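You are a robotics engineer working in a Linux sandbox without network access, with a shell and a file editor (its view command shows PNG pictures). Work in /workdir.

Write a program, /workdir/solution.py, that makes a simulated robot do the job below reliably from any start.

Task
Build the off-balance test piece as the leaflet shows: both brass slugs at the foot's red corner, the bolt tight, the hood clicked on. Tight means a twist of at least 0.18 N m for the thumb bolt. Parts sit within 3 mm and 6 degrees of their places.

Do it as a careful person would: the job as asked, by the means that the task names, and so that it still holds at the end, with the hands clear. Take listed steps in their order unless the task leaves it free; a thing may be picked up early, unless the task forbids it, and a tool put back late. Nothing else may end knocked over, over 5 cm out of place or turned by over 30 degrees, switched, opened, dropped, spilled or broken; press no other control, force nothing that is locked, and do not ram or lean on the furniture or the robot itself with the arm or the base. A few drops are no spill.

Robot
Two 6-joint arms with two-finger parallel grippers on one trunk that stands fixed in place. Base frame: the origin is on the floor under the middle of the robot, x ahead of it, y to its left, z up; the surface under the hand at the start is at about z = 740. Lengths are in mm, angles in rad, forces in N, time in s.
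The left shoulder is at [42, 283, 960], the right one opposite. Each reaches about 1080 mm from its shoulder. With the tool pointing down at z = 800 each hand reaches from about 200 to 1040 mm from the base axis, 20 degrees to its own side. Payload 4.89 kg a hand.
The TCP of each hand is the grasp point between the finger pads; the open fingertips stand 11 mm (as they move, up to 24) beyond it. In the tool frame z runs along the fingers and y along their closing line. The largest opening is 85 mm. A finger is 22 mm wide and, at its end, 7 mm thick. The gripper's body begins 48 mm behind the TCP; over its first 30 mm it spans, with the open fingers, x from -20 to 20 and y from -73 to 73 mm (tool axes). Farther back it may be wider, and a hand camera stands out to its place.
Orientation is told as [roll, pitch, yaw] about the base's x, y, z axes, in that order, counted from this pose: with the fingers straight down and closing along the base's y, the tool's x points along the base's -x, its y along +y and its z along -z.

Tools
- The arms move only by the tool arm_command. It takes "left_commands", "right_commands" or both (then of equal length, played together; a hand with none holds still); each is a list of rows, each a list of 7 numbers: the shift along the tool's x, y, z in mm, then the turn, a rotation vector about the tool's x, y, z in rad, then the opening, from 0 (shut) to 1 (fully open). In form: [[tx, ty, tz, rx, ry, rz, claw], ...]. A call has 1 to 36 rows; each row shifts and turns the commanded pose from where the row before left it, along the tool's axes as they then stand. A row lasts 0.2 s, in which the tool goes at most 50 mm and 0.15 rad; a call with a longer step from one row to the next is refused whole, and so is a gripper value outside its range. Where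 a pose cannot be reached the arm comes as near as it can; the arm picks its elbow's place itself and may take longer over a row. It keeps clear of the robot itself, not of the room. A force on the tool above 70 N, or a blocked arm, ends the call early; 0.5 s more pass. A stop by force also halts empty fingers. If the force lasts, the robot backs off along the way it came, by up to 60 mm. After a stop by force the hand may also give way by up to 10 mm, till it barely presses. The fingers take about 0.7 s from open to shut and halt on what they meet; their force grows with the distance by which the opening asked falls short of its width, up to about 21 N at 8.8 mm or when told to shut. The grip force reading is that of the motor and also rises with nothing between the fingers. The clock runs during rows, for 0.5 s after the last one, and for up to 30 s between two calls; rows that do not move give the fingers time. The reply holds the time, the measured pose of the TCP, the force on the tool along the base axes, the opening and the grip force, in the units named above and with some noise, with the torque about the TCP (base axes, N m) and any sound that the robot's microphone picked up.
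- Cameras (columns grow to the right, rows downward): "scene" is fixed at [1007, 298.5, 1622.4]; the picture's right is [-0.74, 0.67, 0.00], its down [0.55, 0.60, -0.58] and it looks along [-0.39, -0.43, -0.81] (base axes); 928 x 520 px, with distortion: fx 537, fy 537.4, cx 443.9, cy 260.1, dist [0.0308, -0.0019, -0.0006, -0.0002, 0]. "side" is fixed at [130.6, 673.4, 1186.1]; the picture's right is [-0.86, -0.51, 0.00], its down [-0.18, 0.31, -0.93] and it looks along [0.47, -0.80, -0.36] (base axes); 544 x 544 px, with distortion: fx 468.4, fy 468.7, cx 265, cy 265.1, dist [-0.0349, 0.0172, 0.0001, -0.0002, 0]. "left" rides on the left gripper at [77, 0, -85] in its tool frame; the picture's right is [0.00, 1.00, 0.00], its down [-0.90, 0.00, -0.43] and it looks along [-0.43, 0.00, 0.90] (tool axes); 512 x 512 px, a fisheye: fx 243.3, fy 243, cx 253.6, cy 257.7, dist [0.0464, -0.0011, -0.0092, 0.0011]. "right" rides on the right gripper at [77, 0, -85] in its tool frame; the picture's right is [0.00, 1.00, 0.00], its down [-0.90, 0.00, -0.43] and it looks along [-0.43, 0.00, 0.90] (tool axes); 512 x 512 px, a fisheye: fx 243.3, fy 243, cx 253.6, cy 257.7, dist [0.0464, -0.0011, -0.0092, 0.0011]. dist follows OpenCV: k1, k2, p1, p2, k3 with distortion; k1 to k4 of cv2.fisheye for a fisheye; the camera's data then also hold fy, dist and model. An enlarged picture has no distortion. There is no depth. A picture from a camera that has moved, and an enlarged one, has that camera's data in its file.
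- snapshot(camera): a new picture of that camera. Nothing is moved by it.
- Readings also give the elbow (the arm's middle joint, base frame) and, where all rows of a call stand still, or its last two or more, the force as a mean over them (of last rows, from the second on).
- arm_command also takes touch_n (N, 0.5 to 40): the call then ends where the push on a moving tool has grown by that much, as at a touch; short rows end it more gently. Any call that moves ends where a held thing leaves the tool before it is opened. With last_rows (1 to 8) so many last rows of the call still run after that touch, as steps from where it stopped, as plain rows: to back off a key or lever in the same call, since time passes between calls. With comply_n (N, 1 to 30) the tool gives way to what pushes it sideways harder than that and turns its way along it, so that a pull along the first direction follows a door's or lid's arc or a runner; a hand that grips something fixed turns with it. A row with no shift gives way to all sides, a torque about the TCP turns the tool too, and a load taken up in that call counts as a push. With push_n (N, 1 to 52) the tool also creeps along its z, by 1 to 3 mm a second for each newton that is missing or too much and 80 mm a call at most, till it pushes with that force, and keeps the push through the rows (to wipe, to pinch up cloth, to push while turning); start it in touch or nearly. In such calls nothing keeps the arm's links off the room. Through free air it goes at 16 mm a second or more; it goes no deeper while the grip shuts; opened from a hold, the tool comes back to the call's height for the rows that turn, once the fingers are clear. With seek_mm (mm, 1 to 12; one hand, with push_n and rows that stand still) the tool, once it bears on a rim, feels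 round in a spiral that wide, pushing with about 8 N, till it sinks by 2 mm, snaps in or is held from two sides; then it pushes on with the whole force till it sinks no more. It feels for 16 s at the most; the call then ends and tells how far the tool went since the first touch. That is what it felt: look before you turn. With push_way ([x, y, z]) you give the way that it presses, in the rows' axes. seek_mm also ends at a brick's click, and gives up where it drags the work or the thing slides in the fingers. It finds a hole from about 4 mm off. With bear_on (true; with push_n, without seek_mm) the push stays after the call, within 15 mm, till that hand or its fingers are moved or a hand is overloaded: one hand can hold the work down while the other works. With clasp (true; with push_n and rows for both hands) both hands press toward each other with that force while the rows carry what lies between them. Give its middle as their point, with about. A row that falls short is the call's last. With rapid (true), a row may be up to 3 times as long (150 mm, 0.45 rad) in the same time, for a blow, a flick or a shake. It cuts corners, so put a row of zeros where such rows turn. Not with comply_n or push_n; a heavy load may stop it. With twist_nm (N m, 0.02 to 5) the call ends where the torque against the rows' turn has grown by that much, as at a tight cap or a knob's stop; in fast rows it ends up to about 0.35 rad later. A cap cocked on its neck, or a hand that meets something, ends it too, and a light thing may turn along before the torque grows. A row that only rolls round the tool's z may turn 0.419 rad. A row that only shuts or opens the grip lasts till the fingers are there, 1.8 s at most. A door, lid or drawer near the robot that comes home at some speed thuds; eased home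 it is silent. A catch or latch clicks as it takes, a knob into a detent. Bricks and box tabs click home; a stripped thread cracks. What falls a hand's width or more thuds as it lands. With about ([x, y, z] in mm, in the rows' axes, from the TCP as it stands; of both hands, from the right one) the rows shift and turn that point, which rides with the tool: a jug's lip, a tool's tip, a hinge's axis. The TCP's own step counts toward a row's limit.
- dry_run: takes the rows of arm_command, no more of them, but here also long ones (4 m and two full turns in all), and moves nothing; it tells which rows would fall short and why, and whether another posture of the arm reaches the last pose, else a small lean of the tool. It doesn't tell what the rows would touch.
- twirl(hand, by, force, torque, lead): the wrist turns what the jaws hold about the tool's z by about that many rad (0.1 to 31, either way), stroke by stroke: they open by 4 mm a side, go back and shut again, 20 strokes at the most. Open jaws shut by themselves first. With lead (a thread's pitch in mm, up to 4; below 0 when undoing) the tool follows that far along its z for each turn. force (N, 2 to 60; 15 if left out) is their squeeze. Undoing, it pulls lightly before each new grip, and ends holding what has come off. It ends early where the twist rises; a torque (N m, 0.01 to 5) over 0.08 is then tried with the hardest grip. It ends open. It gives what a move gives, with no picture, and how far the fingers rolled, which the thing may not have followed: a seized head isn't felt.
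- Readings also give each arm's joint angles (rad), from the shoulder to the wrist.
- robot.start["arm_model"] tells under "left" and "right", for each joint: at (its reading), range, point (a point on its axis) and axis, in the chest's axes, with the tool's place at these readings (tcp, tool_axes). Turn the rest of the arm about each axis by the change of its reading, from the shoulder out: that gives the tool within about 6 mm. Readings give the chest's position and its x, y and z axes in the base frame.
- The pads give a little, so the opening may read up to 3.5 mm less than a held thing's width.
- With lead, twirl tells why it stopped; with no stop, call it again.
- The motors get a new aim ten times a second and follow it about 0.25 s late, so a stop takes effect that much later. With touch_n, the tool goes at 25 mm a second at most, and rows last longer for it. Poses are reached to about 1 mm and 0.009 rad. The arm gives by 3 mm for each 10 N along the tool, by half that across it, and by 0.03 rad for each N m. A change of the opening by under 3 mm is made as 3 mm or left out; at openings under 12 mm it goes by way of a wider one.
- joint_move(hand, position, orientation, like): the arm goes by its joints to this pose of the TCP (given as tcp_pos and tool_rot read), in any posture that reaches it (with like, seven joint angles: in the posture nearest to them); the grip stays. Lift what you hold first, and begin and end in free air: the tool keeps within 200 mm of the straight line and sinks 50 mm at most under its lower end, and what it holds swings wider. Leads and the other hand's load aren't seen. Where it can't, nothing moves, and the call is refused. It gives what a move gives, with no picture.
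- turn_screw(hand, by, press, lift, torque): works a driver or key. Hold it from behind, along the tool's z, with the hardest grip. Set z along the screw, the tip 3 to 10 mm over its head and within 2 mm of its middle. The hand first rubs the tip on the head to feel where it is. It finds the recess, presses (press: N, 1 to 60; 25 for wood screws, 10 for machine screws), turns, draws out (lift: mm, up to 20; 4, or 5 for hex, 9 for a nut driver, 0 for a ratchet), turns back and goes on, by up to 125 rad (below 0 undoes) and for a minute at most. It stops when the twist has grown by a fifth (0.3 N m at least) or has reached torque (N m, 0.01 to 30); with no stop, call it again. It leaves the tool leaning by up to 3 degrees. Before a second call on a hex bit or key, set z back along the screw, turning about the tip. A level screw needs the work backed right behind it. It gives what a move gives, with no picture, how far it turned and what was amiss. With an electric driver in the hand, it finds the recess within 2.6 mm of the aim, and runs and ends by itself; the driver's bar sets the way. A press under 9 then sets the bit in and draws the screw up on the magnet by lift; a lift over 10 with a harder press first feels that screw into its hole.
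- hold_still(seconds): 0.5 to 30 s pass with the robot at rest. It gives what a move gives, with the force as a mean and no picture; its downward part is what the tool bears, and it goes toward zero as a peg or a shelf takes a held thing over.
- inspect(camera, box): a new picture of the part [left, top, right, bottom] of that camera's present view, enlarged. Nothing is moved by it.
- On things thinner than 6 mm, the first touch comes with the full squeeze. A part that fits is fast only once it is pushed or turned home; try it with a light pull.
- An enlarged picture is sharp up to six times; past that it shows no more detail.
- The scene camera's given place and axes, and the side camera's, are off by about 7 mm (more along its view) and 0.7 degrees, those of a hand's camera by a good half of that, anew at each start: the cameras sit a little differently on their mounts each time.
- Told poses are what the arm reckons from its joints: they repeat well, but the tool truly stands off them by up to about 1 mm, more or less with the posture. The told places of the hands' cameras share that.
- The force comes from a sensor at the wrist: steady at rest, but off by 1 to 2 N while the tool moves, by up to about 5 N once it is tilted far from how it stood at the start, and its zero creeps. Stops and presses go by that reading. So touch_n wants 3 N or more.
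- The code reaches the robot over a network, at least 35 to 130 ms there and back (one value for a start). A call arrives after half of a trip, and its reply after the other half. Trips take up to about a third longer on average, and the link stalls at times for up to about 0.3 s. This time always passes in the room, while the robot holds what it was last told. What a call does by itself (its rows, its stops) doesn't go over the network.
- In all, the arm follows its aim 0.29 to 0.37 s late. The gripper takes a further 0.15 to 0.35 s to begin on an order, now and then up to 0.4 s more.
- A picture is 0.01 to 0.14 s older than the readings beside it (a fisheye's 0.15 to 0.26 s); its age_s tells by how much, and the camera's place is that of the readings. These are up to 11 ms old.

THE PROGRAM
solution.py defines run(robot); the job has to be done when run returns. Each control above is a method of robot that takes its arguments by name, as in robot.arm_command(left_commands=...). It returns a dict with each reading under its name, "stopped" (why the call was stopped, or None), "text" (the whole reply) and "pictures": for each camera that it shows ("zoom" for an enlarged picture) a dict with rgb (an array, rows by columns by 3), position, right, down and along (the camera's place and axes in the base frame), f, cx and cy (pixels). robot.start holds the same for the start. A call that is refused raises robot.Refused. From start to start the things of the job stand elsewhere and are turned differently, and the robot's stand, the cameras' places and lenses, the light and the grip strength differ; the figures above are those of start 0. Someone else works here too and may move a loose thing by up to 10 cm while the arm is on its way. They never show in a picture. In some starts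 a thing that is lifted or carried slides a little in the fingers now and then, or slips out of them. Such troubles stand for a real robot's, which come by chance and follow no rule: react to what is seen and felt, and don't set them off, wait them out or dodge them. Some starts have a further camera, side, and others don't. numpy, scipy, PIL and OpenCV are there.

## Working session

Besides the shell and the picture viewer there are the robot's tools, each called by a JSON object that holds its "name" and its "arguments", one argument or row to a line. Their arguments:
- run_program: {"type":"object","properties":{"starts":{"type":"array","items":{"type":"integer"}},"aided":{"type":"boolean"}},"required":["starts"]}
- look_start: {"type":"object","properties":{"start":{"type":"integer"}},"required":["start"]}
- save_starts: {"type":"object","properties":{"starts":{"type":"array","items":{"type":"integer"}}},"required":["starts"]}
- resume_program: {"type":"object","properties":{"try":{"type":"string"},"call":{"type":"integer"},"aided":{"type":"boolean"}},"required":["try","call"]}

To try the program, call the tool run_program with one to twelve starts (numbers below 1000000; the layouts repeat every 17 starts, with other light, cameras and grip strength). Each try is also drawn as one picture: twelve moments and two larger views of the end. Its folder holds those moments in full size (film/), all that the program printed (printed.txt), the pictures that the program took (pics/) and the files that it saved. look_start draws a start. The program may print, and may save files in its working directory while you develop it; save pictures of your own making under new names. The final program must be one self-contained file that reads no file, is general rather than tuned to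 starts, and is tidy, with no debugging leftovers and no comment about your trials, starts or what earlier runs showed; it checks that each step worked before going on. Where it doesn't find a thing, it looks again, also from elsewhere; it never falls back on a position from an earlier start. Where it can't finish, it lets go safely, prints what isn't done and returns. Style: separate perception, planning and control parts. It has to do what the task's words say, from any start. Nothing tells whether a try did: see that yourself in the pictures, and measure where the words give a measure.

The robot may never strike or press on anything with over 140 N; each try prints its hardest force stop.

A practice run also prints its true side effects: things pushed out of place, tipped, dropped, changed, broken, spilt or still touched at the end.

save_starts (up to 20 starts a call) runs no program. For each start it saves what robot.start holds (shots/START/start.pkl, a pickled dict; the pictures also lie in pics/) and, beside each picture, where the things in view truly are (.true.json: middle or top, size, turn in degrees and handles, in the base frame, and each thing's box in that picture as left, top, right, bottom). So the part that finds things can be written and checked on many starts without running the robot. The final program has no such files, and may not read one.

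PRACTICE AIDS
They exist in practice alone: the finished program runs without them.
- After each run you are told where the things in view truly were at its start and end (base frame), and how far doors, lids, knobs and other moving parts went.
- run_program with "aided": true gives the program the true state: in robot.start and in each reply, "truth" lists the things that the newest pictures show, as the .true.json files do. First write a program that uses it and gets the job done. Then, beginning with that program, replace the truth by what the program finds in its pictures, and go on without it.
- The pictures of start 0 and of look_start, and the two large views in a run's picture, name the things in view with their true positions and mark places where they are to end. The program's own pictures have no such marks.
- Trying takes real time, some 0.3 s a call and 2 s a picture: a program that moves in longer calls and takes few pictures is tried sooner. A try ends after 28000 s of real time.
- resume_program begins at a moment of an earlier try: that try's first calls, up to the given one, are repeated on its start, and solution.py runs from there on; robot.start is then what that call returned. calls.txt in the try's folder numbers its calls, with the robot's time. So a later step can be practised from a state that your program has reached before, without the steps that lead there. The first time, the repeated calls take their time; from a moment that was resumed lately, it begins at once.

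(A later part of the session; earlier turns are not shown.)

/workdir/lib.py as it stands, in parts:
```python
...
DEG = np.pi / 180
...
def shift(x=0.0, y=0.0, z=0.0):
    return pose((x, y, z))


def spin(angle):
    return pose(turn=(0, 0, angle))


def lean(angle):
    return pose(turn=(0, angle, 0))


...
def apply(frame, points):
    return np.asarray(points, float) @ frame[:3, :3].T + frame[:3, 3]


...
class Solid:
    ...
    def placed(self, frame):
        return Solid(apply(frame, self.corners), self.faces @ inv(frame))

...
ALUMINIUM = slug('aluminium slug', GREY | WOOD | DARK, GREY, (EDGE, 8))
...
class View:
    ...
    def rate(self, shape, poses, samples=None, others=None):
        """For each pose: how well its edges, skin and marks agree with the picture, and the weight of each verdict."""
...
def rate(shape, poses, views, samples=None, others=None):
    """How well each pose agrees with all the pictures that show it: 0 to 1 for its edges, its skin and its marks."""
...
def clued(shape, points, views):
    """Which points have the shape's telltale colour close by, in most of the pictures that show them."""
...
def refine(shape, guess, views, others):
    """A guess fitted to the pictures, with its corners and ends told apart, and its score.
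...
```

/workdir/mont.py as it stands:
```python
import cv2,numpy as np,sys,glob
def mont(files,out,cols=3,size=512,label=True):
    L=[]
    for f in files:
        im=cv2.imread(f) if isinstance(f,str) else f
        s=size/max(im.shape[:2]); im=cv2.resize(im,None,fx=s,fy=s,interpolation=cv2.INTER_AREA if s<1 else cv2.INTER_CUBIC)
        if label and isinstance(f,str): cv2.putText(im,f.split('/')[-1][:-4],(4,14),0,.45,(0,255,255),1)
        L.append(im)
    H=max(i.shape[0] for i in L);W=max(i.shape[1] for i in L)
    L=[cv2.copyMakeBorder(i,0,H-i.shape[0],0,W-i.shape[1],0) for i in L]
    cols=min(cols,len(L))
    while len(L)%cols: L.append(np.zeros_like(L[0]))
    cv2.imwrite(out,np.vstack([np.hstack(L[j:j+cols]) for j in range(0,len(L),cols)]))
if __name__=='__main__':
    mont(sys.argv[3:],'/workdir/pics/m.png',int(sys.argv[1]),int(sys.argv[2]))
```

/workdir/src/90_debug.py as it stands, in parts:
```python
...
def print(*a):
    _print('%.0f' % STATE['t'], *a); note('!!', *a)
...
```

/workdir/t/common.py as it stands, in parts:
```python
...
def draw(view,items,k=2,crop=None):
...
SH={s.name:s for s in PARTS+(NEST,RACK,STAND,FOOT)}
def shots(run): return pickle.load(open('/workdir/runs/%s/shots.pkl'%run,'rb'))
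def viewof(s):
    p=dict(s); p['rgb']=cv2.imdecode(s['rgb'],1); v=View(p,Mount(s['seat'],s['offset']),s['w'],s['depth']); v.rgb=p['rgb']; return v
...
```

{"name": "run_program", "arguments": {
  "starts": [49,51,53,54,55,56,57,58,59,60,61,62],
  "aided": true
}}

```text
start 49: the program ran to its end; ended at 593 s after 204 calls; force stops 0; side effects: none; picture: runs/015_start49/film.png
truly, at the start (base frame, mm): brass slug middle [407.0, 101.0, 756.0], turned -137.0 degrees; aluminium slug middle [445.0, 155.0, 756.0], turned 170.0 degrees; aluminium slug middle [630.0, 200.0, 761.0], turned -90.0 degrees; brass slug middle [630.0, 250.0, 761.0], turned -90.0 degrees; green plastic slug middle [430.0, 198.0, 756.0], turned -127.0 degrees; green plastic slug middle [630.0, 150.0, 761.0], turned -90.0 degrees; slug carrier middle [647.0, -109.0, 759.0], turned 98.0 degrees; slug keeper middle [755.0, 110.0, 750.0], turned -155.0 degrees; six-sided sleeve middle [732.0, -423.0, 781.0], turned -5.0 degrees; end plate middle [494.0, -55.0, 751.0], turned 65.0 degrees; thumb bolt middle [559.0, -205.0, 748.0], turned -142.0 degrees; marker hood middle [453.0, -204.0, 753.0], turned -56.0 degrees; test piece foot middle [595.0, 0.0, 762.0], turned -90.0 degrees; tennis ball middle [596.0, 384.0, 777.0], turned 53.0 degrees; small red dish middle [596.0, 384.0, 750.0], turned -127.0 degrees; test piece leaflet middle [987.0, -37.0, 873.0], turned -92.0 degrees
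truly, at the end (base frame, mm): brass slug middle [595.0, -15.0, 776.0], turned 145.0 degrees; aluminium slug middle [608.0, 8.0, 776.0], turned -148.0 degrees; aluminium slug middle [582.0, 8.0, 776.0], turned -76.0 degrees; brass slug middle [595.0, -15.0, 813.0], turned -164.0 degrees; green plastic slug middle [608.0, 8.0, 813.0], turned -158.0 degrees; green plastic slug middle [582.0, 8.0, 813.0], turned -78.0 degrees; slug carrier middle [595.0, 0.0, 796.0], turned 149.0 degrees; slug keeper middle [595.0, 0.0, 824.0], turned -91.0 degrees; six-sided sleeve middle [595.0, 0.0, 799.0], turned 29.0 degrees; end plate middle [595.0, 0.0, 845.0], turned 89.0 degrees; thumb bolt middle [595.0, 0.0, 821.0], turned 172.0 degrees; marker hood middle [595.0, 0.0, 862.0], turned -92.0 degrees; tennis ball middle [596.0, 384.0, 777.0], turned 53.0 degrees; small red dish middle [596.0, 384.0, 750.0], turned -127.0 degrees
593 The test piece is built.

start 51: the program ran to its end; ended at 966 s after 333 calls; force stops 0; side effects: none; picture: runs/015_start51/film.png
truly, at the start (base frame, mm): brass slug middle [552.0, 38.0, 756.0], turned -107.0 degrees; aluminium slug middle [512.0, 223.0, 756.0], turned -124.0 degrees; aluminium slug middle [731.0, 128.0, 756.0], turned -49.0 degrees; brass slug middle [713.0, 267.0, 756.0], turned 38.0 degrees; green plastic slug middle [535.0, 163.0, 756.0], turned -22.0 degrees; green plastic slug middle [672.0, 122.0, 756.0], turned -159.0 degrees; slug carrier middle [674.0, -174.0, 759.0], turned 22.0 degrees; slug keeper middle [807.0, 119.0, 750.0], turned -108.0 degrees; six-sided sleeve middle [824.0, -278.0, 781.0], turned 35.0 degrees; end plate middle [478.0, -205.0, 751.0], turned 163.0 degrees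; thumb bolt middle [793.0, -42.0, 748.0], turned -54.0 degrees; marker hood middle [592.0, -71.0, 753.0], turned 166.0 degrees; tennis ball middle [668.0, 444.0, 777.0], turned 110.0 degrees; test piece foot middle [645.0, 50.0, 762.0], turned -90.0 degrees; small red dish middle [668.0, 444.0, 750.0], turned -70.0 degrees
truly, at the end (base frame, mm): brass slug middle [645.0, 36.0, 813.0], turned -179.0 degrees; aluminium slug middle [659.0, 58.0, 776.0], turned -64.0 degrees; aluminium slug middle [632.0, 58.0, 776.0], turned -49.0 degrees; brass slug middle [645.0, 35.0, 776.0], turned -41.0 degrees; green plastic slug middle [658.0, 58.0, 813.0], turned -36.0 degrees; green plastic slug middle [632.0, 58.0, 813.0], turned 148.0 degrees; slug carrier middle [645.0, 51.0, 796.0], turned 150.0 degrees; slug keeper middle [645.0, 51.0, 824.0], turned -90.0 degrees; six-sided sleeve middle [645.0, 50.0, 799.0], turned 89.0 degrees; end plate middle [645.0, 50.0, 845.0], turned 150.0 degrees; thumb bolt middle [645.0, 50.0, 821.0], turned -93.0 degrees; marker hood middle [645.0, 50.0, 862.0], turned -90.0 degrees; tennis ball middle [668.0, 444.0, 777.0], turned 110.0 degrees; small red dish middle [668.0, 444.0, 750.0], turned -70.0 degrees
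204 injected drop of the carrier
270 the carrier is not in the fingers
463 injected drop of the keeper
591 the bolt is not in the fingers
821 injected drop of the hood
966 The test piece is built.

start 53: the program ran to its end; ended at 901 s after 306 calls; force stops 0; side effects: none; picture: runs/015_start53/film.png
truly, at the start (base frame, mm): brass slug middle [563.0, -56.0, 756.0], turned 21.0 degrees; aluminium slug middle [379.0, 43.0, 756.0], turned -127.0 degrees; aluminium slug middle [665.0, -33.0, 756.0], turned 75.0 degrees; brass slug middle [690.0, 2.0, 756.0], turned 111.0 degrees; green plastic slug middle [452.0, -41.0, 756.0], turned -23.0 degrees; green plastic slug middle [645.0, 6.0, 756.0], turned -174.0 degrees; slug carrier middle [424.0, -169.0, 759.0], turned 140.0 degrees; slug keeper middle [378.0, 126.0, 750.0], turned -103.0 degrees; six-sided sleeve middle [699.0, -158.0, 781.0], turned 26.0 degrees; end plate middle [656.0, -466.0, 751.0], turned -47.0 degrees; thumb bolt middle [606.0, -360.0, 748.0], turned -24.0 degrees; marker hood middle [421.0, -420.0, 753.0], turned 124.0 degrees; tennis ball middle [653.0, 179.0, 777.0], turned 62.0 degrees; small red dish middle [653.0, 179.0, 750.0], turned -118.0 degrees; test piece foot middle [545.0, -150.0, 762.0], turned -90.0 degrees
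truly, at the end (base frame, mm): brass slug middle [545.0, -165.0, 776.0], turned 97.0 degrees; aluminium slug middle [558.0, -142.0, 776.0], turned -111.0 degrees; aluminium slug middle [532.0, -142.0, 776.0], turned 73.0 degrees; brass slug middle [545.0, -164.0, 813.0], turned -175.0 degrees; green plastic slug middle [558.0, -142.0, 813.0], turned -39.0 degrees; green plastic slug middle [532.0, -142.0, 813.0], turned -170.0 degrees; slug carrier middle [545.0, -149.0, 796.0], turned 150.0 degrees; slug keeper middle [545.0, -149.0, 824.0], turned 30.0 degrees; six-sided sleeve middle [545.0, -149.0, 799.0], turned 29.0 degrees; end plate middle [545.0, -149.0, 845.0], turned -31.0 degrees; thumb bolt middle [545.0, -149.0, 821.0], turned -44.0 degrees; marker hood middle [545.0, -149.0, 862.0], turned -91.0 degrees
202 the carrier is not where it was
320 the keeper is not in the fingers
377 the keeper is not in the fingers
504 injected drop of the end plate
547 the end plate is not in the fingers
814 injected drop of the hood
901 The test piece is built.

start 54: the program ran to its end; ended at 891 s after 310 calls; force stops 0; side effects: none; picture: runs/015_start54/film.png
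truly, at the start (base frame, mm): brass slug middle [468.0, 57.0, 756.0], turned -60.0 degrees; aluminium slug middle [530.0, 200.0, 761.0], turned -90.0 degrees; aluminium slug middle [652.0, 153.0, 756.0], turned 68.0 degrees; brass slug middle [580.0, 200.0, 761.0], turned -90.0 degrees; green plastic slug middle [497.0, 129.0, 756.0], turned -148.0 degrees; green plastic slug middle [578.0, 24.0, 747.0], turned 0.0 degrees; slug carrier middle [651.0, 8.0, 759.0], turned 49.0 degrees; slug keeper middle [743.0, 159.0, 750.0], turned -63.0 degrees; six-sided sleeve middle [762.0, -73.0, 781.0], turned -96.0 degrees; end plate middle [748.0, 34.0, 751.0], turned 177.0 degrees; thumb bolt middle [592.0, -151.0, 748.0], turned 10.0 degrees; marker hood middle [493.0, -270.0, 753.0], turned -122.0 degrees; tennis ball middle [657.0, 335.0, 777.0], turned 62.0 degrees; small red dish middle [657.0, 335.0, 750.0], turned -118.0 degrees; test piece foot middle [545.0, -50.0, 762.0], turned -90.0 degrees
truly, at the end (base frame, mm): brass slug middle [545.0, -64.0, 813.0], turned -134.0 degrees; aluminium slug middle [532.0, -42.0, 776.0], turned -75.0 degrees; aluminium slug middle [558.0, -42.0, 776.0], turned 111.0 degrees; brass slug middle [545.0, -65.0, 776.0], turned 179.0 degrees; green plastic slug middle [558.0, -42.0, 813.0], turned -146.0 degrees; green plastic slug middle [532.0, -42.0, 813.0], turned 163.0 degrees; slug carrier middle [545.0, -49.0, 796.0], turned 30.0 degrees; slug keeper middle [545.0, -50.0, 824.0], turned -90.0 degrees; six-sided sleeve middle [545.0, -50.0, 799.0], turned -150.0 degrees; end plate middle [545.0, -50.0, 845.0], turned 149.0 degrees; thumb bolt middle [545.0, -50.0, 821.0], turned 91.0 degrees; marker hood middle [545.0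, -50.0, 862.0], turned -91.0 degrees; tennis ball middle [657.0, 335.0, 777.0], turned 62.0 degrees; small red dish middle [657.0, 335.0, 750.0], turned -118.0 degrees
332 injected drop of the keeper
385 injected drop of the keeper
444 the keeper is not where it was
566 injected drop of the sleeve
891 The test piece is built.

start 55: the program ran to its end; ended at 868 s after 300 calls; force stops 0; side effects: none; picture: runs/015_start55/film.png
truly, at the start (base frame, mm): brass slug middle [480.0, 113.0, 756.0], turned 122.0 degrees; aluminium slug middle [546.0, 251.0, 756.0], turned 17.0 degrees; aluminium slug middle [730.0, 250.0, 761.0], turned -90.0 degrees; brass slug middle [582.0, 316.0, 756.0], turned 86.0 degrees; green plastic slug middle [570.0, 183.0, 756.0], turned -159.0 degrees; green plastic slug middle [771.0, 90.0, 756.0], turned -143.0 degrees; slug carrier middle [842.0, 128.0, 759.0], turned 18.0 degrees; slug keeper middle [837.0, 250.0, 750.0], turned 91.0 degrees; six-sided sleeve middle [713.0, -42.0, 781.0], turned -38.0 degrees; end plate middle [644.0, -355.0, 751.0], turned -58.0 degrees; thumb bolt middle [883.0, -51.0, 748.0], turned -69.0 degrees; marker hood middle [663.0, -161.0, 753.0], turned 121.0 degrees; tennis ball middle [596.0, 429.0, 777.0], turned 56.0 degrees; small red dish middle [596.0, 429.0, 750.0], turned -124.0 degrees; test piece foot middle [695.0, 50.0, 762.0], turned -90.0 degrees
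truly, at the end (base frame, mm): brass slug middle [695.0, 34.0, 813.0], turned 44.0 degrees; aluminium slug middle [709.0, 57.0, 776.0], turned 74.0 degrees; aluminium slug middle [682.0, 58.0, 776.0], turned -92.0 degrees; brass slug middle [695.0, 35.0, 776.0], turned 5.0 degrees; green plastic slug middle [709.0, 57.0, 813.0], turned -175.0 degrees; green plastic slug middle [682.0, 57.0, 813.0], turned 69.0 degrees; slug carrier middle [695.0, 50.0, 796.0], turned 29.0 degrees; slug keeper middle [695.0, 50.0, 824.0], turned 149.0 degrees; six-sided sleeve middle [695.0, 50.0, 799.0], turned -91.0 degrees; end plate middle [695.0, 50.0, 845.0], turned -91.0 degrees; thumb bolt middle [695.0, 50.0, 821.0], turned 106.0 degrees; marker hood middle [695.0, 50.0, 862.0], turned -91.0 degrees; tennis ball middle [596.0, 429.0, 777.0], turned 56.0 degrees; small red dish middle [596.0, 429.0, 750.0], turned -124.0 degrees
202 injected drop of the carrier
274 injected drop of the carrier
579 injected drop of the end plate
868 The test piece is built.

start 56: the program ran to its end; ended at 633 s after 231 calls; force stops 0; side effects: none; picture: runs/015_start56/film.png
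truly, at the start (base frame, mm): brass slug middle [608.0, 67.0, 756.0], turned -55.0 degrees; aluminium slug middle [660.0, 307.0, 756.0], turned -92.0 degrees; aluminium slug middle [730.0, 200.0, 761.0], turned -90.0 degrees; brass slug middle [796.0, 140.0, 756.0], turned 48.0 degrees; green plastic slug middle [581.0, 160.0, 756.0], turned -16.0 degrees; green plastic slug middle [770.0, 65.0, 756.0], turned 134.0 degrees; slug carrier middle [773.0, -38.0, 759.0], turned 91.0 degrees; slug keeper middle [805.0, 276.0, 750.0], turned 64.0 degrees; six-sided sleeve middle [725.0, -343.0, 781.0], turned 67.0 degrees; end plate middle [902.0, -252.0, 751.0], turned -174.0 degrees; thumb bolt middle [743.0, -160.0, 748.0], turned 116.0 degrees; marker hood middle [531.0, -70.0, 753.0], turned -53.0 degrees; tennis ball middle [736.0, 406.0, 777.0], turned 92.0 degrees; small red dish middle [736.0, 406.0, 750.0], turned -88.0 degrees; test piece foot middle [695.0, 0.0, 762.0], turned -90.0 degrees
truly, at the end (base frame, mm): brass slug middle [695.0, -15.0, 813.0], turned -132.0 degrees; aluminium slug middle [708.0, 8.0, 776.0], turned -19.0 degrees; aluminium slug middle [682.0, 8.0, 776.0], turned -81.0 degrees; brass slug middle [695.0, -15.0, 776.0], turned -9.0 degrees; green plastic slug middle [708.0, 8.0, 813.0], turned -6.0 degrees; green plastic slug middle [682.0, 8.0, 813.0], turned 137.0 degrees; slug carrier middle [695.0, 0.0, 796.0], turned 150.0 degrees; slug keeper middle [695.0, 0.0, 824.0], turned 30.0 degrees; six-sided sleeve middle [695.0, 0.0, 799.0], turned 90.0 degrees; end plate middle [696.0, 0.0, 845.0], turned -151.0 degrees; thumb bolt middle [695.0, 0.0, 821.0], turned 174.0 degrees; marker hood middle [696.0, 0.0, 862.0],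 turned -89.0 degrees; tennis ball middle [736.0, 406.0, 777.0], turned 92.0 degrees; small red dish middle [736.0, 406.0, 750.0], turned -88.0 degrees
633 The test piece is built.

start 57: the program ran to its end; ended at 879 s after 320 calls; force stops 0; side effects: none; picture: runs/015_start57/film.png
truly, at the start (base frame, mm): brass slug middle [590.0, 114.0, 756.0], turned 76.0 degrees; aluminium slug middle [557.0, 149.0, 756.0], turned -84.0 degrees; aluminium slug middle [730.0, 200.0, 761.0], turned -90.0 degrees; brass slug middle [730.0, 250.0, 761.0], turned -90.0 degrees; green plastic slug middle [589.0, 155.0, 756.0], turned 10.0 degrees; green plastic slug middle [730.0, 150.0, 761.0], turned -90.0 degrees; slug carrier middle [576.0, -23.0, 759.0], turned 11.0 degrees; slug keeper middle [815.0, 277.0, 750.0], turned 179.0 degrees; six-sided sleeve middle [616.0, -121.0, 781.0], turned 149.0 degrees; end plate middle [853.0, 89.0, 751.0], turned 8.0 degrees; thumb bolt middle [839.0, -4.0, 748.0], turned 140.0 degrees; marker hood middle [723.0, -269.0, 753.0], turned -75.0 degrees; tennis ball middle [587.0, 383.0, 777.0], turned 125.0 degrees; test piece foot middle [695.0, 0.0, 762.0], turned -90.0 degrees; small red dish middle [587.0, 383.0, 750.0], turned -55.0 degrees
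truly, at the end (base frame, mm): brass slug middle [695.0, -15.0, 813.0], turned 39.0 degrees; aluminium slug middle [709.0, 8.0, 776.0], turned -64.0 degrees; aluminium slug middle [682.0, 8.0, 776.0], turned -79.0 degrees; brass slug middle [695.0, -15.0, 776.0], turned -135.0 degrees; green plastic slug middle [708.0, 8.0, 813.0], turned 22.0 degrees; green plastic slug middle [682.0, 8.0, 813.0], turned -87.0 degrees; slug carrier middle [695.0, 0.0, 796.0], turned 30.0 degrees; slug keeper middle [695.0, 0.0, 824.0], turned 150.0 degrees; six-sided sleeve middle [695.0, 0.0, 799.0], turned 149.0 degrees; end plate middle [695.0, 0.0, 845.0], turned -31.0 degrees; thumb bolt middle [695.0, 0.0, 821.0], turned 150.0 degrees; marker hood middle [695.0, 0.0, 862.0], turned -91.0 degrees; tennis ball middle [587.0, 383.0, 777.0], turned 125.0 degrees; small red dish middle [587.0, 383.0, 750.0], turned -55.0 degrees
474 the sleeve does not go into its place
879 The test piece is built.

start 58: the program ran to its end; ended at 302 s after 127 calls; force stops 0; side effects: none; picture: runs/015_start58/film.png
truly, at the start (base frame, mm): brass slug middle [558.0, 44.0, 756.0], turned -180.0 degrees; aluminium slug middle [475.0, 110.0, 756.0], turned 135.0 degrees; aluminium slug middle [839.0, -13.0, 756.0], turned -130.0 degrees; brass slug middle [773.0, 77.0, 756.0], turned -48.0 degrees; green plastic slug middle [630.0, 100.0, 761.0], turned -90.0 degrees; green plastic slug middle [717.0, 50.0, 756.0], turned 38.0 degrees; slug carrier middle [750.0, -111.0, 759.0], turned -37.0 degrees; slug keeper middle [753.0, -13.0, 750.0], turned -103.0 degrees; six-sided sleeve middle [581.0, -445.0, 781.0], turned -137.0 degrees; end plate middle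 [542.0, -111.0, 751.0], turned -108.0 degrees; thumb bolt middle [664.0, -236.0, 748.0], turned 150.0 degrees; marker hood middle [419.0, -262.0, 753.0], turned -173.0 degrees; test piece foot middle [645.0, -100.0, 762.0], turned -90.0 degrees; tennis ball middle [762.0, 245.0, 777.0], turned 93.0 degrees; small red dish middle [762.0, 245.0, 750.0], turned -87.0 degrees
truly, at the end (base frame, mm): brass slug middle [558.0, 44.0, 756.0], turned -180.0 degrees; aluminium slug middle [521.0, 61.0, 747.0], turned 145.0 degrees; aluminium slug middle [658.0, -93.0, 776.0], turned -119.0 degrees; brass slug middle [773.0, 77.0, 756.0], turned -48.0 degrees; green plastic slug middle [630.0, 100.0, 761.0], turned -90.0 degrees; green plastic slug middle [717.0, 50.0, 756.0], turned 38.0 degrees; slug carrier middle [750.0, -111.0, 759.0], turned -37.0 degrees; slug keeper middle [753.0, -13.0, 750.0], turned -103.0 degrees; six-sided sleeve middle [581.0, -445.0, 781.0], turned -137.0 degrees; end plate middle [542.0, -111.0, 751.0], turned -108.0 degrees; thumb bolt middle [664.0, -236.0, 748.0], turned 150.0 degrees; marker hood middle [419.0, -262.0, 753.0], turned -173.0 degrees
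141 injected drop of the aluminium slug
201 there is no way to take hold of the aluminium slug
222 there is no way to take hold of the aluminium slug
244 the right hand did not get to its place (out of reach)
251 the right hand did not get to its place (out of reach)
259 the right hand did not get to its place (out of reach)
267 the right hand did not get to its place (out of reach)
274 the right hand did not get to its place (out of reach)
282 the right hand did not get to its place (out of reach)
290 the right hand did not get to its place (out of reach)
297 the right hand did not get to its place (out of reach)
297 Stopped: the aluminium slug could not be put in.
302 Not done: second aluminium slug in the foot, brass slug in the foot, carrier, first green slug in the carrier, second green slug in the carrier, brass slug in the carrier, keeper, sleeve, end plate, bolt in its hole, bolt tight, hood clicked on.

start 59: the program ran to its end; ended at 1236 s after 426 calls; force stops 0; side effects: none; picture: runs/015_start59/film.png
truly, at the start (base frame, mm): brass slug middle [461.0, -36.0, 756.0], turned 84.0 degrees; aluminium slug middle [376.0, 117.0, 756.0], turned 65.0 degrees; aluminium slug middle [630.0, 200.0, 761.0], turned -90.0 degrees; brass slug middle [630.0, 250.0, 761.0], turned -90.0 degrees; green plastic slug middle [580.0, 200.0, 761.0], turned -90.0 degrees; green plastic slug middle [731.0, 34.0, 756.0], turned -29.0 degrees; slug carrier middle [740.0, 283.0, 759.0], turned 37.0 degrees; slug keeper middle [747.0, 171.0, 750.0], turned 163.0 degrees; six-sided sleeve middle [729.0, -378.0, 781.0], turned -64.0 degrees; end plate middle [798.0, -4.0, 751.0], turned -20.0 degrees; thumb bolt middle [817.0, -243.0, 748.0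], turned -49.0 degrees; marker hood middle [377.0, -162.0, 753.0], turned -42.0 degrees; tennis ball middle [459.0, 349.0, 777.0], turned 70.0 degrees; small red dish middle [459.0, 349.0, 750.0], turned -110.0 degrees; test piece foot middle [595.0, 0.0, 762.0], turned -90.0 degrees
truly, at the end (base frame, mm): brass slug middle [595.0, -16.0, 776.0], turned 173.0 degrees; aluminium slug middle [582.0, 8.0, 776.0], turned 64.0 degrees; aluminium slug middle [608.0, 7.0, 776.0], turned 59.0 degrees; brass slug middle [595.0, -15.0, 813.0], turned -172.0 degrees; green plastic slug middle [608.0, 7.0, 813.0], turned 121.0 degrees; green plastic slug middle [582.0, 7.0, 813.0], turned 161.0 degrees; slug carrier middle [595.0, 0.0, 796.0], turned 30.0 degrees; slug keeper middle [595.0, 0.0, 824.0], turned 150.0 degrees; six-sided sleeve middle [595.0, 0.0, 799.0], turned -32.0 degrees; end plate middle [595.0, 0.0, 845.0], turned -32.0 degrees; thumb bolt middle [595.0, 0.0, 821.0], turned -122.0 degrees; marker hood middle [595.0, 0.0, 862.0], turned -92.0 degrees; tennis ball middle [459.0, 349.0, 777.0], turned 70.0 degrees; small red dish middle [459.0, 349.0, 750.0], turned -110.0 degrees
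138 injected drop of the aluminium slug
196 injected drop of the aluminium slug
359 injected drop of the brass slug
450 injected drop of the green slug
489 injected drop of the green slug
560 the green slug is not in the fingers
627 the green slug is not where it was
702 there is no way to take hold of the green slug
928 the bolt is not in the fingers
1236 The test piece is built.

start 60: the program ran to its end; ended at 550 s after 191 calls; force stops 0; side effects: none; picture: runs/015_start60/film.png
truly, at the start (base frame, mm): brass slug middle [562.0, -53.0, 756.0], turned 23.0 degrees; aluminium slug middle [510.0, 74.0, 756.0], turned -156.0 degrees; aluminium slug middle [680.0, 100.0, 761.0], turned -90.0 degrees; brass slug middle [680.0, 150.0, 761.0], turned -90.0 degrees; green plastic slug middle [565.0, 50.0, 756.0], turned -63.0 degrees; green plastic slug middle [602.0, -19.0, 756.0], turned -139.0 degrees; slug carrier middle [808.0, 6.0, 759.0], turned 2.0 degrees; slug keeper middle [856.0, 159.0, 750.0], turned 177.0 degrees; six-sided sleeve middle [890.0, -231.0, 781.0], turned -135.0 degrees; end plate middle [774.0, -92.0, 751.0], turned 139.0 degrees; thumb bolt middle [697.0, -282.0, 748.0], turned 110.0 degrees; marker hood middle [523.0, -424.0, 753.0], turned -179.0 degrees; test piece foot middle [645.0, -100.0, 762.0], turned -90.0 degrees; tennis ball middle [525.0, 271.0, 777.0], turned 99.0 degrees; small red dish middle [525.0, 271.0, 750.0], turned -81.0 degrees
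truly, at the end (base frame, mm): brass slug middle [562.0, -53.0, 756.0], turned 23.0 degrees; aluminium slug middle [518.0, 32.0, 747.0], turned -66.0 degrees; aluminium slug middle [659.0, -93.0, 776.0], turned -120.0 degrees; brass slug middle [680.0, 150.0, 761.0], turned -90.0 degrees; green plastic slug middle [565.0, 50.0, 756.0], turned -63.0 degrees; green plastic slug middle [602.0, -19.0, 756.0], turned -139.0 degrees; slug carrier middle [808.0, 6.0, 759.0], turned 2.0 degrees; slug keeper middle [856.0, 159.0, 750.0], turned 177.0 degrees; six-sided sleeve middle [890.0, -231.0, 781.0], turned -135.0 degrees; end plate middle [774.0, -92.0, 751.0], turned 139.0 degrees; thumb bolt middle [697.0, -282.0, 748.0], turned 110.0 degrees; marker hood middle [523.0, -424.0, 753.0], turned -179.0 degrees; tennis ball middle [525.0, 271.0, 777.0], turned 99.0 degrees; small red dish middle [525.0, 271.0, 750.0], turned -81.0 degrees
142 the aluminium slug is not in the fingers
199 the aluminium slug is not where it was
220 the aluminium slug is not where it was
255 the aluminium slug is not where it was
302 the aluminium slug is not in the fingers
343 the aluminium slug is not where it was
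374 the aluminium slug is not where it was
459 the aluminium slug is not where it was
498 the aluminium slug is not where it was
513 there is no way to take hold of the aluminium slug
540 there is no way to take hold of the aluminium slug
540 Stopped: the aluminium slug could not be put in.
550 Not done: second aluminium slug in the foot, brass slug in the foot, carrier, first green slug in the carrier, second green slug in the carrier, brass slug in the carrier, keeper, sleeve, end plate, bolt in its hole, bolt tight, hood clicked on.

start 61: the program ran to its end; ended at 979 s after 343 calls; force stops 0; side effects: none; picture: runs/015_start61/film.png
truly, at the start (base frame, mm): brass slug middle [689.0, -82.0, 756.0], turned -56.0 degrees; aluminium slug middle [602.0, 119.0, 756.0], turned 129.0 degrees; aluminium slug middle [730.0, 50.0, 761.0], turned -90.0 degrees; brass slug middle [754.0, 127.0, 756.0], turned -101.0 degrees; green plastic slug middle [626.0, 28.0, 756.0], turned 60.0 degrees; green plastic slug middle [816.0, -105.0, 756.0], turned 94.0 degrees; slug carrier middle [777.0, -246.0, 759.0], turned -132.0 degrees; slug keeper middle [822.0, 74.0, 750.0], turned -131.0 degrees; six-sided sleeve middle [683.0, -550.0, 781.0], turned -7.0 degrees; end plate middle [680.0, -329.0, 751.0], turned -115.0 degrees; thumb bolt middle [763.0, -384.0, 748.0], turned -94.0 degrees; marker hood middle [636.0, -437.0, 753.0], turned 13.0 degrees; tennis ball middle [640.0, 219.0, 777.0], turned 91.0 degrees; small red dish middle [640.0, 219.0, 750.0], turned -89.0 degrees; test piece foot middle [695.0, -150.0, 762.0], turned -90.0 degrees
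truly, at the end (base frame, mm): brass slug middle [695.0, -165.0, 776.0], turned -24.0 degrees; aluminium slug middle [708.0, -142.0, 776.0], turned 126.0 degrees; aluminium slug middle [682.0, -142.0, 776.0], turned -90.0 degrees; brass slug middle [694.0, -165.0, 813.0], turned 162.0 degrees; green plastic slug middle [708.0, -142.0, 813.0], turned 101.0 degrees; green plastic slug middle [682.0, -142.0, 813.0], turned 95.0 degrees; slug carrier middle [695.0, -150.0, 796.0], turned -91.0 degrees; slug keeper middle [695.0, -150.0, 824.0], turned 149.0 degrees; six-sided sleeve middle [695.0, -150.0, 799.0], turned 29.0 degrees; end plate middle [695.0, -150.0, 845.0], turned -152.0 degrees; thumb bolt middle [695.0, -150.0, 821.0], turned 151.0 degrees; marker hood middle [695.0, -150.0, 862.0], turned -92.0 degrees
208 injected drop of the carrier
407 injected drop of the keeper
467 injected drop of the sleeve
580 injected drop of the end plate
979 The test piece is built.

start 62: the program ran to its end; ended at 845 s after 319 calls; force stops 0; side effects: none; picture: runs/015_start62/film.png
truly, at the start (base frame, mm): brass slug middle [436.0, 33.0, 756.0], turned -159.0 degrees; aluminium slug middle [600.0, 236.0, 756.0], turned -47.0 degrees; aluminium slug middle [726.0, 47.0, 756.0], turned -28.0 degrees; brass slug middle [788.0, 196.0, 756.0], turned 116.0 degrees; green plastic slug middle [630.0, 200.0, 761.0], turned -90.0 degrees; green plastic slug middle [813.0, 75.0, 756.0], turned 156.0 degrees; slug carrier middle [803.0, 302.0, 759.0], turned -53.0 degrees; slug keeper middle [875.0, 66.0, 750.0], turned 68.0 degrees; six-sided sleeve middle [684.0, -216.0, 781.0], turned -132.0 degrees; end plate middle [657.0, -112.0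, 751.0], turned -142.0 degrees; thumb bolt middle [799.0, -26.0, 748.0], turned 22.0 degrees; marker hood middle [720.0, -314.0, 753.0], turned 177.0 degrees; tennis ball middle [589.0, 372.0, 777.0], turned 77.0 degrees; small red dish middle [589.0, 372.0, 750.0], turned -103.0 degrees; test piece foot middle [645.0, 0.0, 762.0], turned -90.0 degrees
truly, at the end (base frame, mm): brass slug middle [645.0, -15.0, 813.0], turned 126.0 degrees; aluminium slug middle [659.0, 7.0, 776.0], turned 19.0 degrees; aluminium slug middle [632.0, 8.0, 776.0], turned 14.0 degrees; brass slug middle [645.0, -15.0, 776.0], turned 52.0 degrees; green plastic slug middle [632.0, 8.0, 813.0], turned -117.0 degrees; green plastic slug middle [658.0, 8.0, 813.0], turned 149.0 degrees; slug carrier middle [645.0, 0.0, 796.0], turned -90.0 degrees; slug keeper middle [645.0, 0.0, 824.0], turned 30.0 degrees; six-sided sleeve middle [645.0, 0.0, 799.0], turned -90.0 degrees; end plate middle [645.0, 0.0, 845.0], turned -150.0 degrees; thumb bolt middle [645.0, 0.0, 821.0], turned 176.0 degrees; marker hood middle [645.0, 0.0, 862.0], turned -89.0 degrees; tennis ball middle [589.0, 372.0, 777.0], turned 77.0 degrees; small red dish middle [589.0, 372.0, 750.0], turned -103.0 degrees
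745 injected drop of the hood
784 the hood is not where it was
845 The test piece is built.
```

```bash
cd /workdir; sed -n '/INJECT drop/,$p' runs/015_start58/log.txt | cut -c1-330 | grep -v "shot" | head -48
```

```text
 136.7 INJECT drop at row 5 of 17
 139.4     l 9  [585.8  -9.5 840.8] F [-0.6, 0.2, 0.0] Tz 0.02 w 17.2  
 140.9     l 1  [585.7  -9.5 840.7] F [-0.5, 0.2, 0.2] Tz 0.02 w 0.0  
 140.9 !! injected drop of the aluminium slug
 142.3     l 1  [585.7  -9.5 840.7] F [-0.5, 0.2, 0.0] Tz 0.01 w 26.9  
 143.7     l 3  [586.   -9.8 885.8] F [-0.2, -0.4, -0.6] Tz -0.01 w 26.9  
 145.7     l 1  [586.   -9.9 885.7] F [-0.2, -0.4, -0.7] Tz 0.0 w 85.2  
 149.9     l 16  [623.7  54.8 970.9] F [-0.8, -0.2, 0.1] Tz -0.01 w 85.2  
 155.4     l 22  [511.9 -10.3 971.4] F [0.1, 0.3, 0.1] Tz 0.0 w 85.2  
 161.0     l 22  [623.8 -74.6 971.1] F [-0.5, -0.1, 0.9] Tz 0.0 w 85.2  
 161.0 STOCK missing [] alu[ 447 -240  751]75 alu[836 -13 756]0 gre[630 100 761]0 gre[718  50 756]0 bra[558  44 756]0 bra[774  78 756]0 bol[ 665 -236  749]84 end[ 543 -111  750]0 kee[753 -13 749]0 hoo[ 419 -262  754]0 car[ 751 -111  758]0 sle[ 582 -445  781]0
 161.0 PLAN aluminium slug [836.3 -13.3 756. ] right final w 14 tilts 0 0 q7 [-18.9  -2.3]
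 176.2     l 22  [ 450.8  551.5 1048.9] F [0.5, -0.6, 0.4] Tz 0.01 w 85.2  
 182.1     r 22  [833.3 -13.5 827. ] F [-0.7, -0.4, 0.7] Tz 0.0 w 27.5  
 182.1 REFINE aluminium slug 0.58 [-0.   0.1 -0.  -0.  -0.   0.1] tilt 0.0
 182.1 TRUE [839.3 -13.5 756. ] [([521.0, 61.0, 747.0], 145.0, 90), ([839.0, -13.0, 756.0], -130.0, 0)]
 182.1 PLAN aluminium slug [839.3 -13.5 756. ] right final w 14 tilts 0 0 q7 [-18.4  -2.3]
 185.4     r 11 {'touch_n': 5} [838.4 -14.6 784.2] F [-0.7, 0.0, 0.5] Tz 0.01 w 27.2  
 186.8     r 1  [838.4 -14.6 784.4] F [-0.5, 0.0, 0.8] Tz 0.01 w 13.9  
 190.5     r 14  [658.3 -92.8 836.7] F [0.1, -0.5, 0.1] Tz 0.0 w 13.6  
 190.5 INHAND aluminium slug [ 0.2 -0.   0.4  0.   0.1  0. ] edges 0.45
 190.5 GOAL [-0.2  0.   0.  -0.  -0.  -0.1]
 192.2     r 3  [657.5 -93.7 836.8] F [-0.3, -0.4, -0.1] Tz 0.0 w 13.6  
 194.8     r 15 {'touch_n': 6} [657.7 -93.1 820.8] F [-1.1, -0.6, 0.5] Tz 0.0 w 13.6 row 10 (right TOUCH 
 196.2     r 3 {'push_n': 8, 'comply_n': 2} [657.6 -93.2 811.6] F [-0.5, -0.2, 0.6] Tz 0.02 w 13.6  
 197.7     r 4 {'touch_n': 6, 'comply_n': 3} [657.8 -93.  804.7] F [-0.3, -0.5, 1.4] Tz 0.0 w 13.6 row 4 (right TOUCH 
 197.7 LOWER True [-0.1  0.6  0.1  0.2 -0.1 -0.1]
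 199.1     r 1  [657.9 -93.1 804.7] F [-0.3, -0.8, 1.0] Tz 0.0 w 27.5  
 200.8     r 4  [657.9 -93.  849.8] F [-0.8, -0.7, 0.1] Tz -0.02 w 27.5  
 200.8 SITS True aluminium slug 0.66 [ 66.  95. 100.] [-0.1 -0.7 -0.1  0.   0.1  0.3]
 200.8 ==== STEP aluminium slug
 200.8 !! there is no way to take hold of the aluminium slug
 204.9     r 1  [657.8 -93.  849.6] F [-0.5, -0.6, 0.4] Tz -0.01 w 85.2  
 210.6     r 24  [ 483.8 -175.7  970.3] F [-0.1, -0.1, -0.7] Tz -0.01 w 85.2  
 216.1     r 22  [ 371.7 -240.3  971.6] F [-0.3, -0.3, 0.0] Tz 0.0 w 85.2  
 221.6     r 22  [ 483.5 -304.6  971.7] F [-0.8, -0.4, 0.6] Tz 0.01 w 85.2  
 221.6 STOCK missing [] alu[ 266 -466  751]75 gre[630 100 761]0 gre[718  50 756]0 bra[558  44 756]0 bra[774  78 756]0 bol[ 664 -236  749]84 end[ 543 -111  750]0 kee[753 -13 749]0 hoo[ 419 -262  754]0 car[ 751 -111  758]0 sle[ 582 -445  781]0
 221.6 !! there is no way to take hold of the aluminium slug
 230.7     r 1  [ 483.5 -304.6  971.7] F [-0.7, -0.3, 0.7] Tz 0.01 w 85.2  
 238.8     r 36  [ 303.2 -403.4  971.2] F [-0.3, -0.8, 0.5] Tz 0.01 w 85.2  
 240.0     r 2  [ 303.2 -403.4  971.2] F [-0.1, -0.7, 0.5] Tz 0.01 w 85.2  
 242.5     r 22  [ 270.9 -421.7  970.9] F [-0.5, -0.5, 0.3] Tz -0.02 w 85.2  ["right hand out of reach, approached as far as the arm can: row 7 (row 7: the arm would meet the robot's body; short by 4.0 mm and 0.052 rad)"]
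 243.5     r 13  [ 271.  -421.8  971. ] F [-0.8, -0.5, 0.8] Tz 0.0 w 85.2  ["right hand out of reach, approached as far as the arm can: row 1 (row 1: the arm would meet the robot's body; short by 8.0 mm and 0.122 rad)"]
 243.5 !! the right hand did not get to its place (out of reach)
 244.5     r 1  [ 271.  -421.8  971. ] F [-1.0, -0.4, 0.5] Tz 0.0 w 85.2  
 247.7     r 11  [ 302.2 -402.   971.3] F [-1.2, -0.6, 0.4] Tz 0.0 w 85.2  
 250.3     r 22  [ 270.4 -420.9  971.2] F [-0.1, -0.3, 0.5] Tz -0.01 w 85.2  ["right hand out of reach, approached as far as the arm can: row 8 (row 8: the arm would meet the robot's body; short by 8.0 mm and 0.14 rad)"]
 251.3     r 13  [ 270.4 -421.   971.2] F [-0.1, -0.3, 0.2] Tz 0.0 w 85.2  ["right hand out of reach, approached as far as the arm can: row 1 (row 1: the arm would meet the robot's body; short by 8.0 mm and 0.122 rad)"]
```

```bash
cd /workdir; sed -n '/not in the fingers/,$p' runs/015_start60/log.txt | grep -v '^ *[0-9.]*     [lr] ' | grep -v look_round | sed 's/ \(gre\|bra\|bol\|end\|kee\|hoo\|car\|sle\)\[[^]]*\][0-9]*//g' | cut -c1-220
```

```text
 141.6 !! the aluminium slug is not in the fingers
 162.2 STOCK missing [] alu[825 145 755]55 alu[681 101 761]0
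 162.2 PLAN aluminium slug [680.5 100.9 761. ] left final w 14 tilts 0 0 q7 [15.8  0.8]
 178.2   shot 26 look_closely
 178.2 REFINE aluminium slug 0.56 [-0.   0.1  0.   0.   0.   0.1] tilt 0.0
 178.2 TRUE [680.  100.6 761. ] [([518.0, 32.0, 747.0], -66.0, 90), ([680.0, 100.0, 761.0], -90.0, 0)]
 178.2 PLAN aluminium slug [680.  100.6 761. ] left final w 14 tilts 0 0 q7 [16.5  0.8]
 186.0   shot 27 hover
 186.0 INHAND aluminium slug [-0.1 -0.  -0.2  0.  -0.  -0. ] edges 0.51
 186.0 GOAL [ 0.3 -0.1  0.  -0.   0.   0.1]
 191.3 LOWER True [ 0.5  0.3  0.5 -0.1 -0.3  0.2]
 194.1   shot 28 confirm
 194.1 SITS True aluminium slug 0.68 [ 68.  95. 100.] [ 0.3 -0.2  0.6  0.3  0.3  0.4]
 194.1 ==== STEP aluminium slug
 194.1 PLAN aluminium slug [824.5 144.8 755.1] left final w 14 tilts 55 0 q7 [-78.   16.8]
 198.7   shot 29 look_closely
 198.7 REFINE aluminium slug 0.06 [-0.1  3.3 -0.  -0.   0.   3.6] tilt 55.0
 198.7 !! the aluminium slug is not where it was
 209.2 STOCK missing [] alu[643 171 763]75
 209.2 PLAN aluminium slug [643.3 171.5 763.1] left table [670. 270. 740.] w 14 tilts 30 45 q7 [ 8.8 17.7]
 219.6   shot 32 look_closely
 219.6 REFINE aluminium slug 0.23 [ 0.1  0.9  0.   0.  -0.   2.6] tilt 75.0
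 219.6 !! the aluminium slug is not where it was
 237.2 STOCK missing [] alu[616 -84 771]35
 237.2 PLAN aluminium slug [616.3 -83.9 771.3] right table [ 523.9 -182.   747.2] w 14 tilts 27 30 q7 [-73.9  12.9]
 255.1   shot 36 look_closely
 255.1 REFINE aluminium slug 0.07 [-1.1 -0.2 -0.   0.  -0.  -2.6] tilt 35.0
 255.1 !! the aluminium slug is not where it was
 271.9 STOCK missing ['bolt'] alu[ 772 -237  755]75
 271.9 PLAN aluminium slug [ 771.9 -236.7  755.1] right table [ 790. -390.  740.] w 14 tilts 33 45 q7 [-6.5  7.9]
 286.6   shot 40 look_closely
 286.6 REFINE aluminium slug 0.36 [-0.4  0.9 -0.   0.   0.  -5.4] tilt 75.0
 286.6 TRUE [ 774.2 -240.9  755.1] [([518.0, 32.0, 747.0], -66.0, 90), ([659.0, -93.0, 776.0], -120.0, 0)]
 286.6 PLAN aluminium slug [ 774.2 -240.9  755.1] right table [ 790.  -406.   747.2] w 32.0 tilts 15 0 q7 [-86.8   8.2]
 294.5   shot 41 look_closely
 294.5 REFINE aluminium slug 0.27 [ 0.1 -0.1 -0.  -0.   0.   0.3] tilt 75.0
 294.5 TRUE [ 771.4 -240.4  755.1] [([518.0, 32.0, 747.0], -66.0, 90), ([659.0, -93.0, 776.0], -120.0, 0)]
 294.5 PLAN aluminium slug [ 771.4 -240.4  755.1] right table [ 790.  -406.   747.2] w 32.0 tilts 15 0 q7 [-86.6   8.2]
 302.5 !! the aluminium slug is not in the fingers
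 321.4 STOCK missing [] alu[688  21 763]75
 321.4 PLAN aluminium slug [688.2  20.7 763.1] left table [510. 130. 740.] w 14 tilts 45 30 q7 [-129.9  -13.6]
 343.0   shot 45 look_closely
 343.0 REFINE aluminium slug 0.19 [-3.8 -1.3 -0.  -0.   0.  -4.7] tilt 75.0
 343.0 !! the aluminium slug is not where it was
 358.9 STOCK missing [] alu[960 196 757]35
 358.9 PLAN aluminium slug [960.2 196.  757.3] left table [782.  256.1 747.2] w 14 tilts 46 15 q7 [-10.2  55.8]
 373.7   shot 49 look_closely
 373.7 REFINE aluminium slug 0.30 [ 0.3  0.  -0.   0.  -0.  -2.3] tilt 35.0
 373.7 !! the aluminium slug is not where it was
 375.6 STOCK missing ['aluminium slug']
 381.2   shot 50 survey
 384.2   shot 51 survey
 387.3   shot 52 survey
 390.4   shot 53 survey
 393.5   shot 54 survey
 396.6   shot 55 survey
 399.6   shot 56 survey
 407.4   shot 57 survey
 410.4   shot 58 survey
 413.5   shot 59 survey
 416.6   shot 60 survey
 419.7   shot 61 survey
 422.8   shot 62 survey
 425.9   shot 63 survey
 425.9 STOCK missing [] alu[ 272 -166  751]75
 425.9 PLAN aluminium slug [ 271.9 -165.9  751.1] left table [ 440. -170.  740.] w 14 tilts 45 30 q7 [-15.2 -14.8]
 459.0   shot 64 look_closely
 459.0 REFINE aluminium slug 0.24 [0.5 1.4 0.  0.  0.  1.2] tilt 75.0
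 459.0 !! the aluminium slug is not where it was
 481.4 STOCK missing [] alu[263 123 747]90
 481.4 PLAN aluminium slug [262.5 123.1 747.2] left table [440.  104.  747.2] w 32.0 tilts 0 0 q7 [-54.8  21.9]
 497.7   shot 68 look_closely
 497.7 REFINE aluminium slug 0.29 [ 0.1 -0.1 -0.   0.  -0.   0.4] tilt 90.0
 497.7 !! the aluminium slug is not where it was
 512.7 STOCK missing [] alu[ 272 -210  757]35
 512.7 !! there is no way to take hold of the aluminium slug
 540.1 STOCK missing [] alu[273  93 757]35
 540.1 !! there is no way to take hold of the aluminium slug
 540.1 !! Stopped: the aluminium slug could not be put in.
 550.2 !! Not done: second aluminium slug in the foot, brass slug in the foot, carrier, first green slug in the carrier, second green slug in the carrier, brass slug in the carrier, keeper, sleeve, end plate, bolt in its
```

```bash
cd /workdir/t; cat > g1.py <<'EOF'
from common import *
ims=[]
for run,idx,c,yaw in (('015_start58',(23,24,25),(521,61,747.2),145),('015_start60',(23,24,25),(518,32,747.2),-66)):
    S=shots(run); print([(i,s['tag']) for i,s in enumerate(S) if 20<i<30])
    V=[viewof(S[i]) for i in idx if S[i]['tag']=='look_round']
    T=shift(*c)@spin(yaw*DEG)@lean(np.pi/2)@shift(z=-16)
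    o=[so.placed(p) for n,p,l in S[idx[0]]['things'] if n!='aluminium slug' for so in SH[n].solids]
    r,p=refine(ALUMINIUM,T,V,o); print(run,r,apply(p,ALUMINIUM.middle),[rate(ALUMINIUM,p[None],[v],others=o)[:,0] for v in V],clued(ALUMINIUM,np.array([c]),V))
    for v in V: ims.append(draw(v,[],1))
    for v in V: ims.append(draw(v,[(ALUMINIUM,p)],6,(np.array(c),85)))
mont(ims,'/workdir/pics/m.png',3,512)
EOF
python3 g1.py
```

```text
[(21, 'survey'), (22, 'look_closely'), (23, 'look_round'), (24, 'look_round'), (25, 'look_round'), (26, 'look_closely'), (27, 'hover'), (28, 'confirm'), (29, 'look_round')]
015_start58 -0.13990738014256004 [519.94  61.79 747.2 ] [array([-0.2 ,  0.98,  1.  ]), array([-0.11,  0.98,  1.  ]), array([-0.13,  0.86,  1.  ])] [ True]
[(21, 'survey'), (22, 'look_closely'), (23, 'look_round'), (24, 'look_round'), (25, 'look_round'), (26, 'look_closely'), (27, 'hover'), (28, 'confirm'), (29, 'look_closely')]
015_start60 -0.12968676037542531 [516.9   33.32 747.2 ] [array([-0.18,  0.98,  1.  ]), array([-0.13,  0.98,  1.  ]), array([-0.08,  0.98,  1.  ])] [ True]
```

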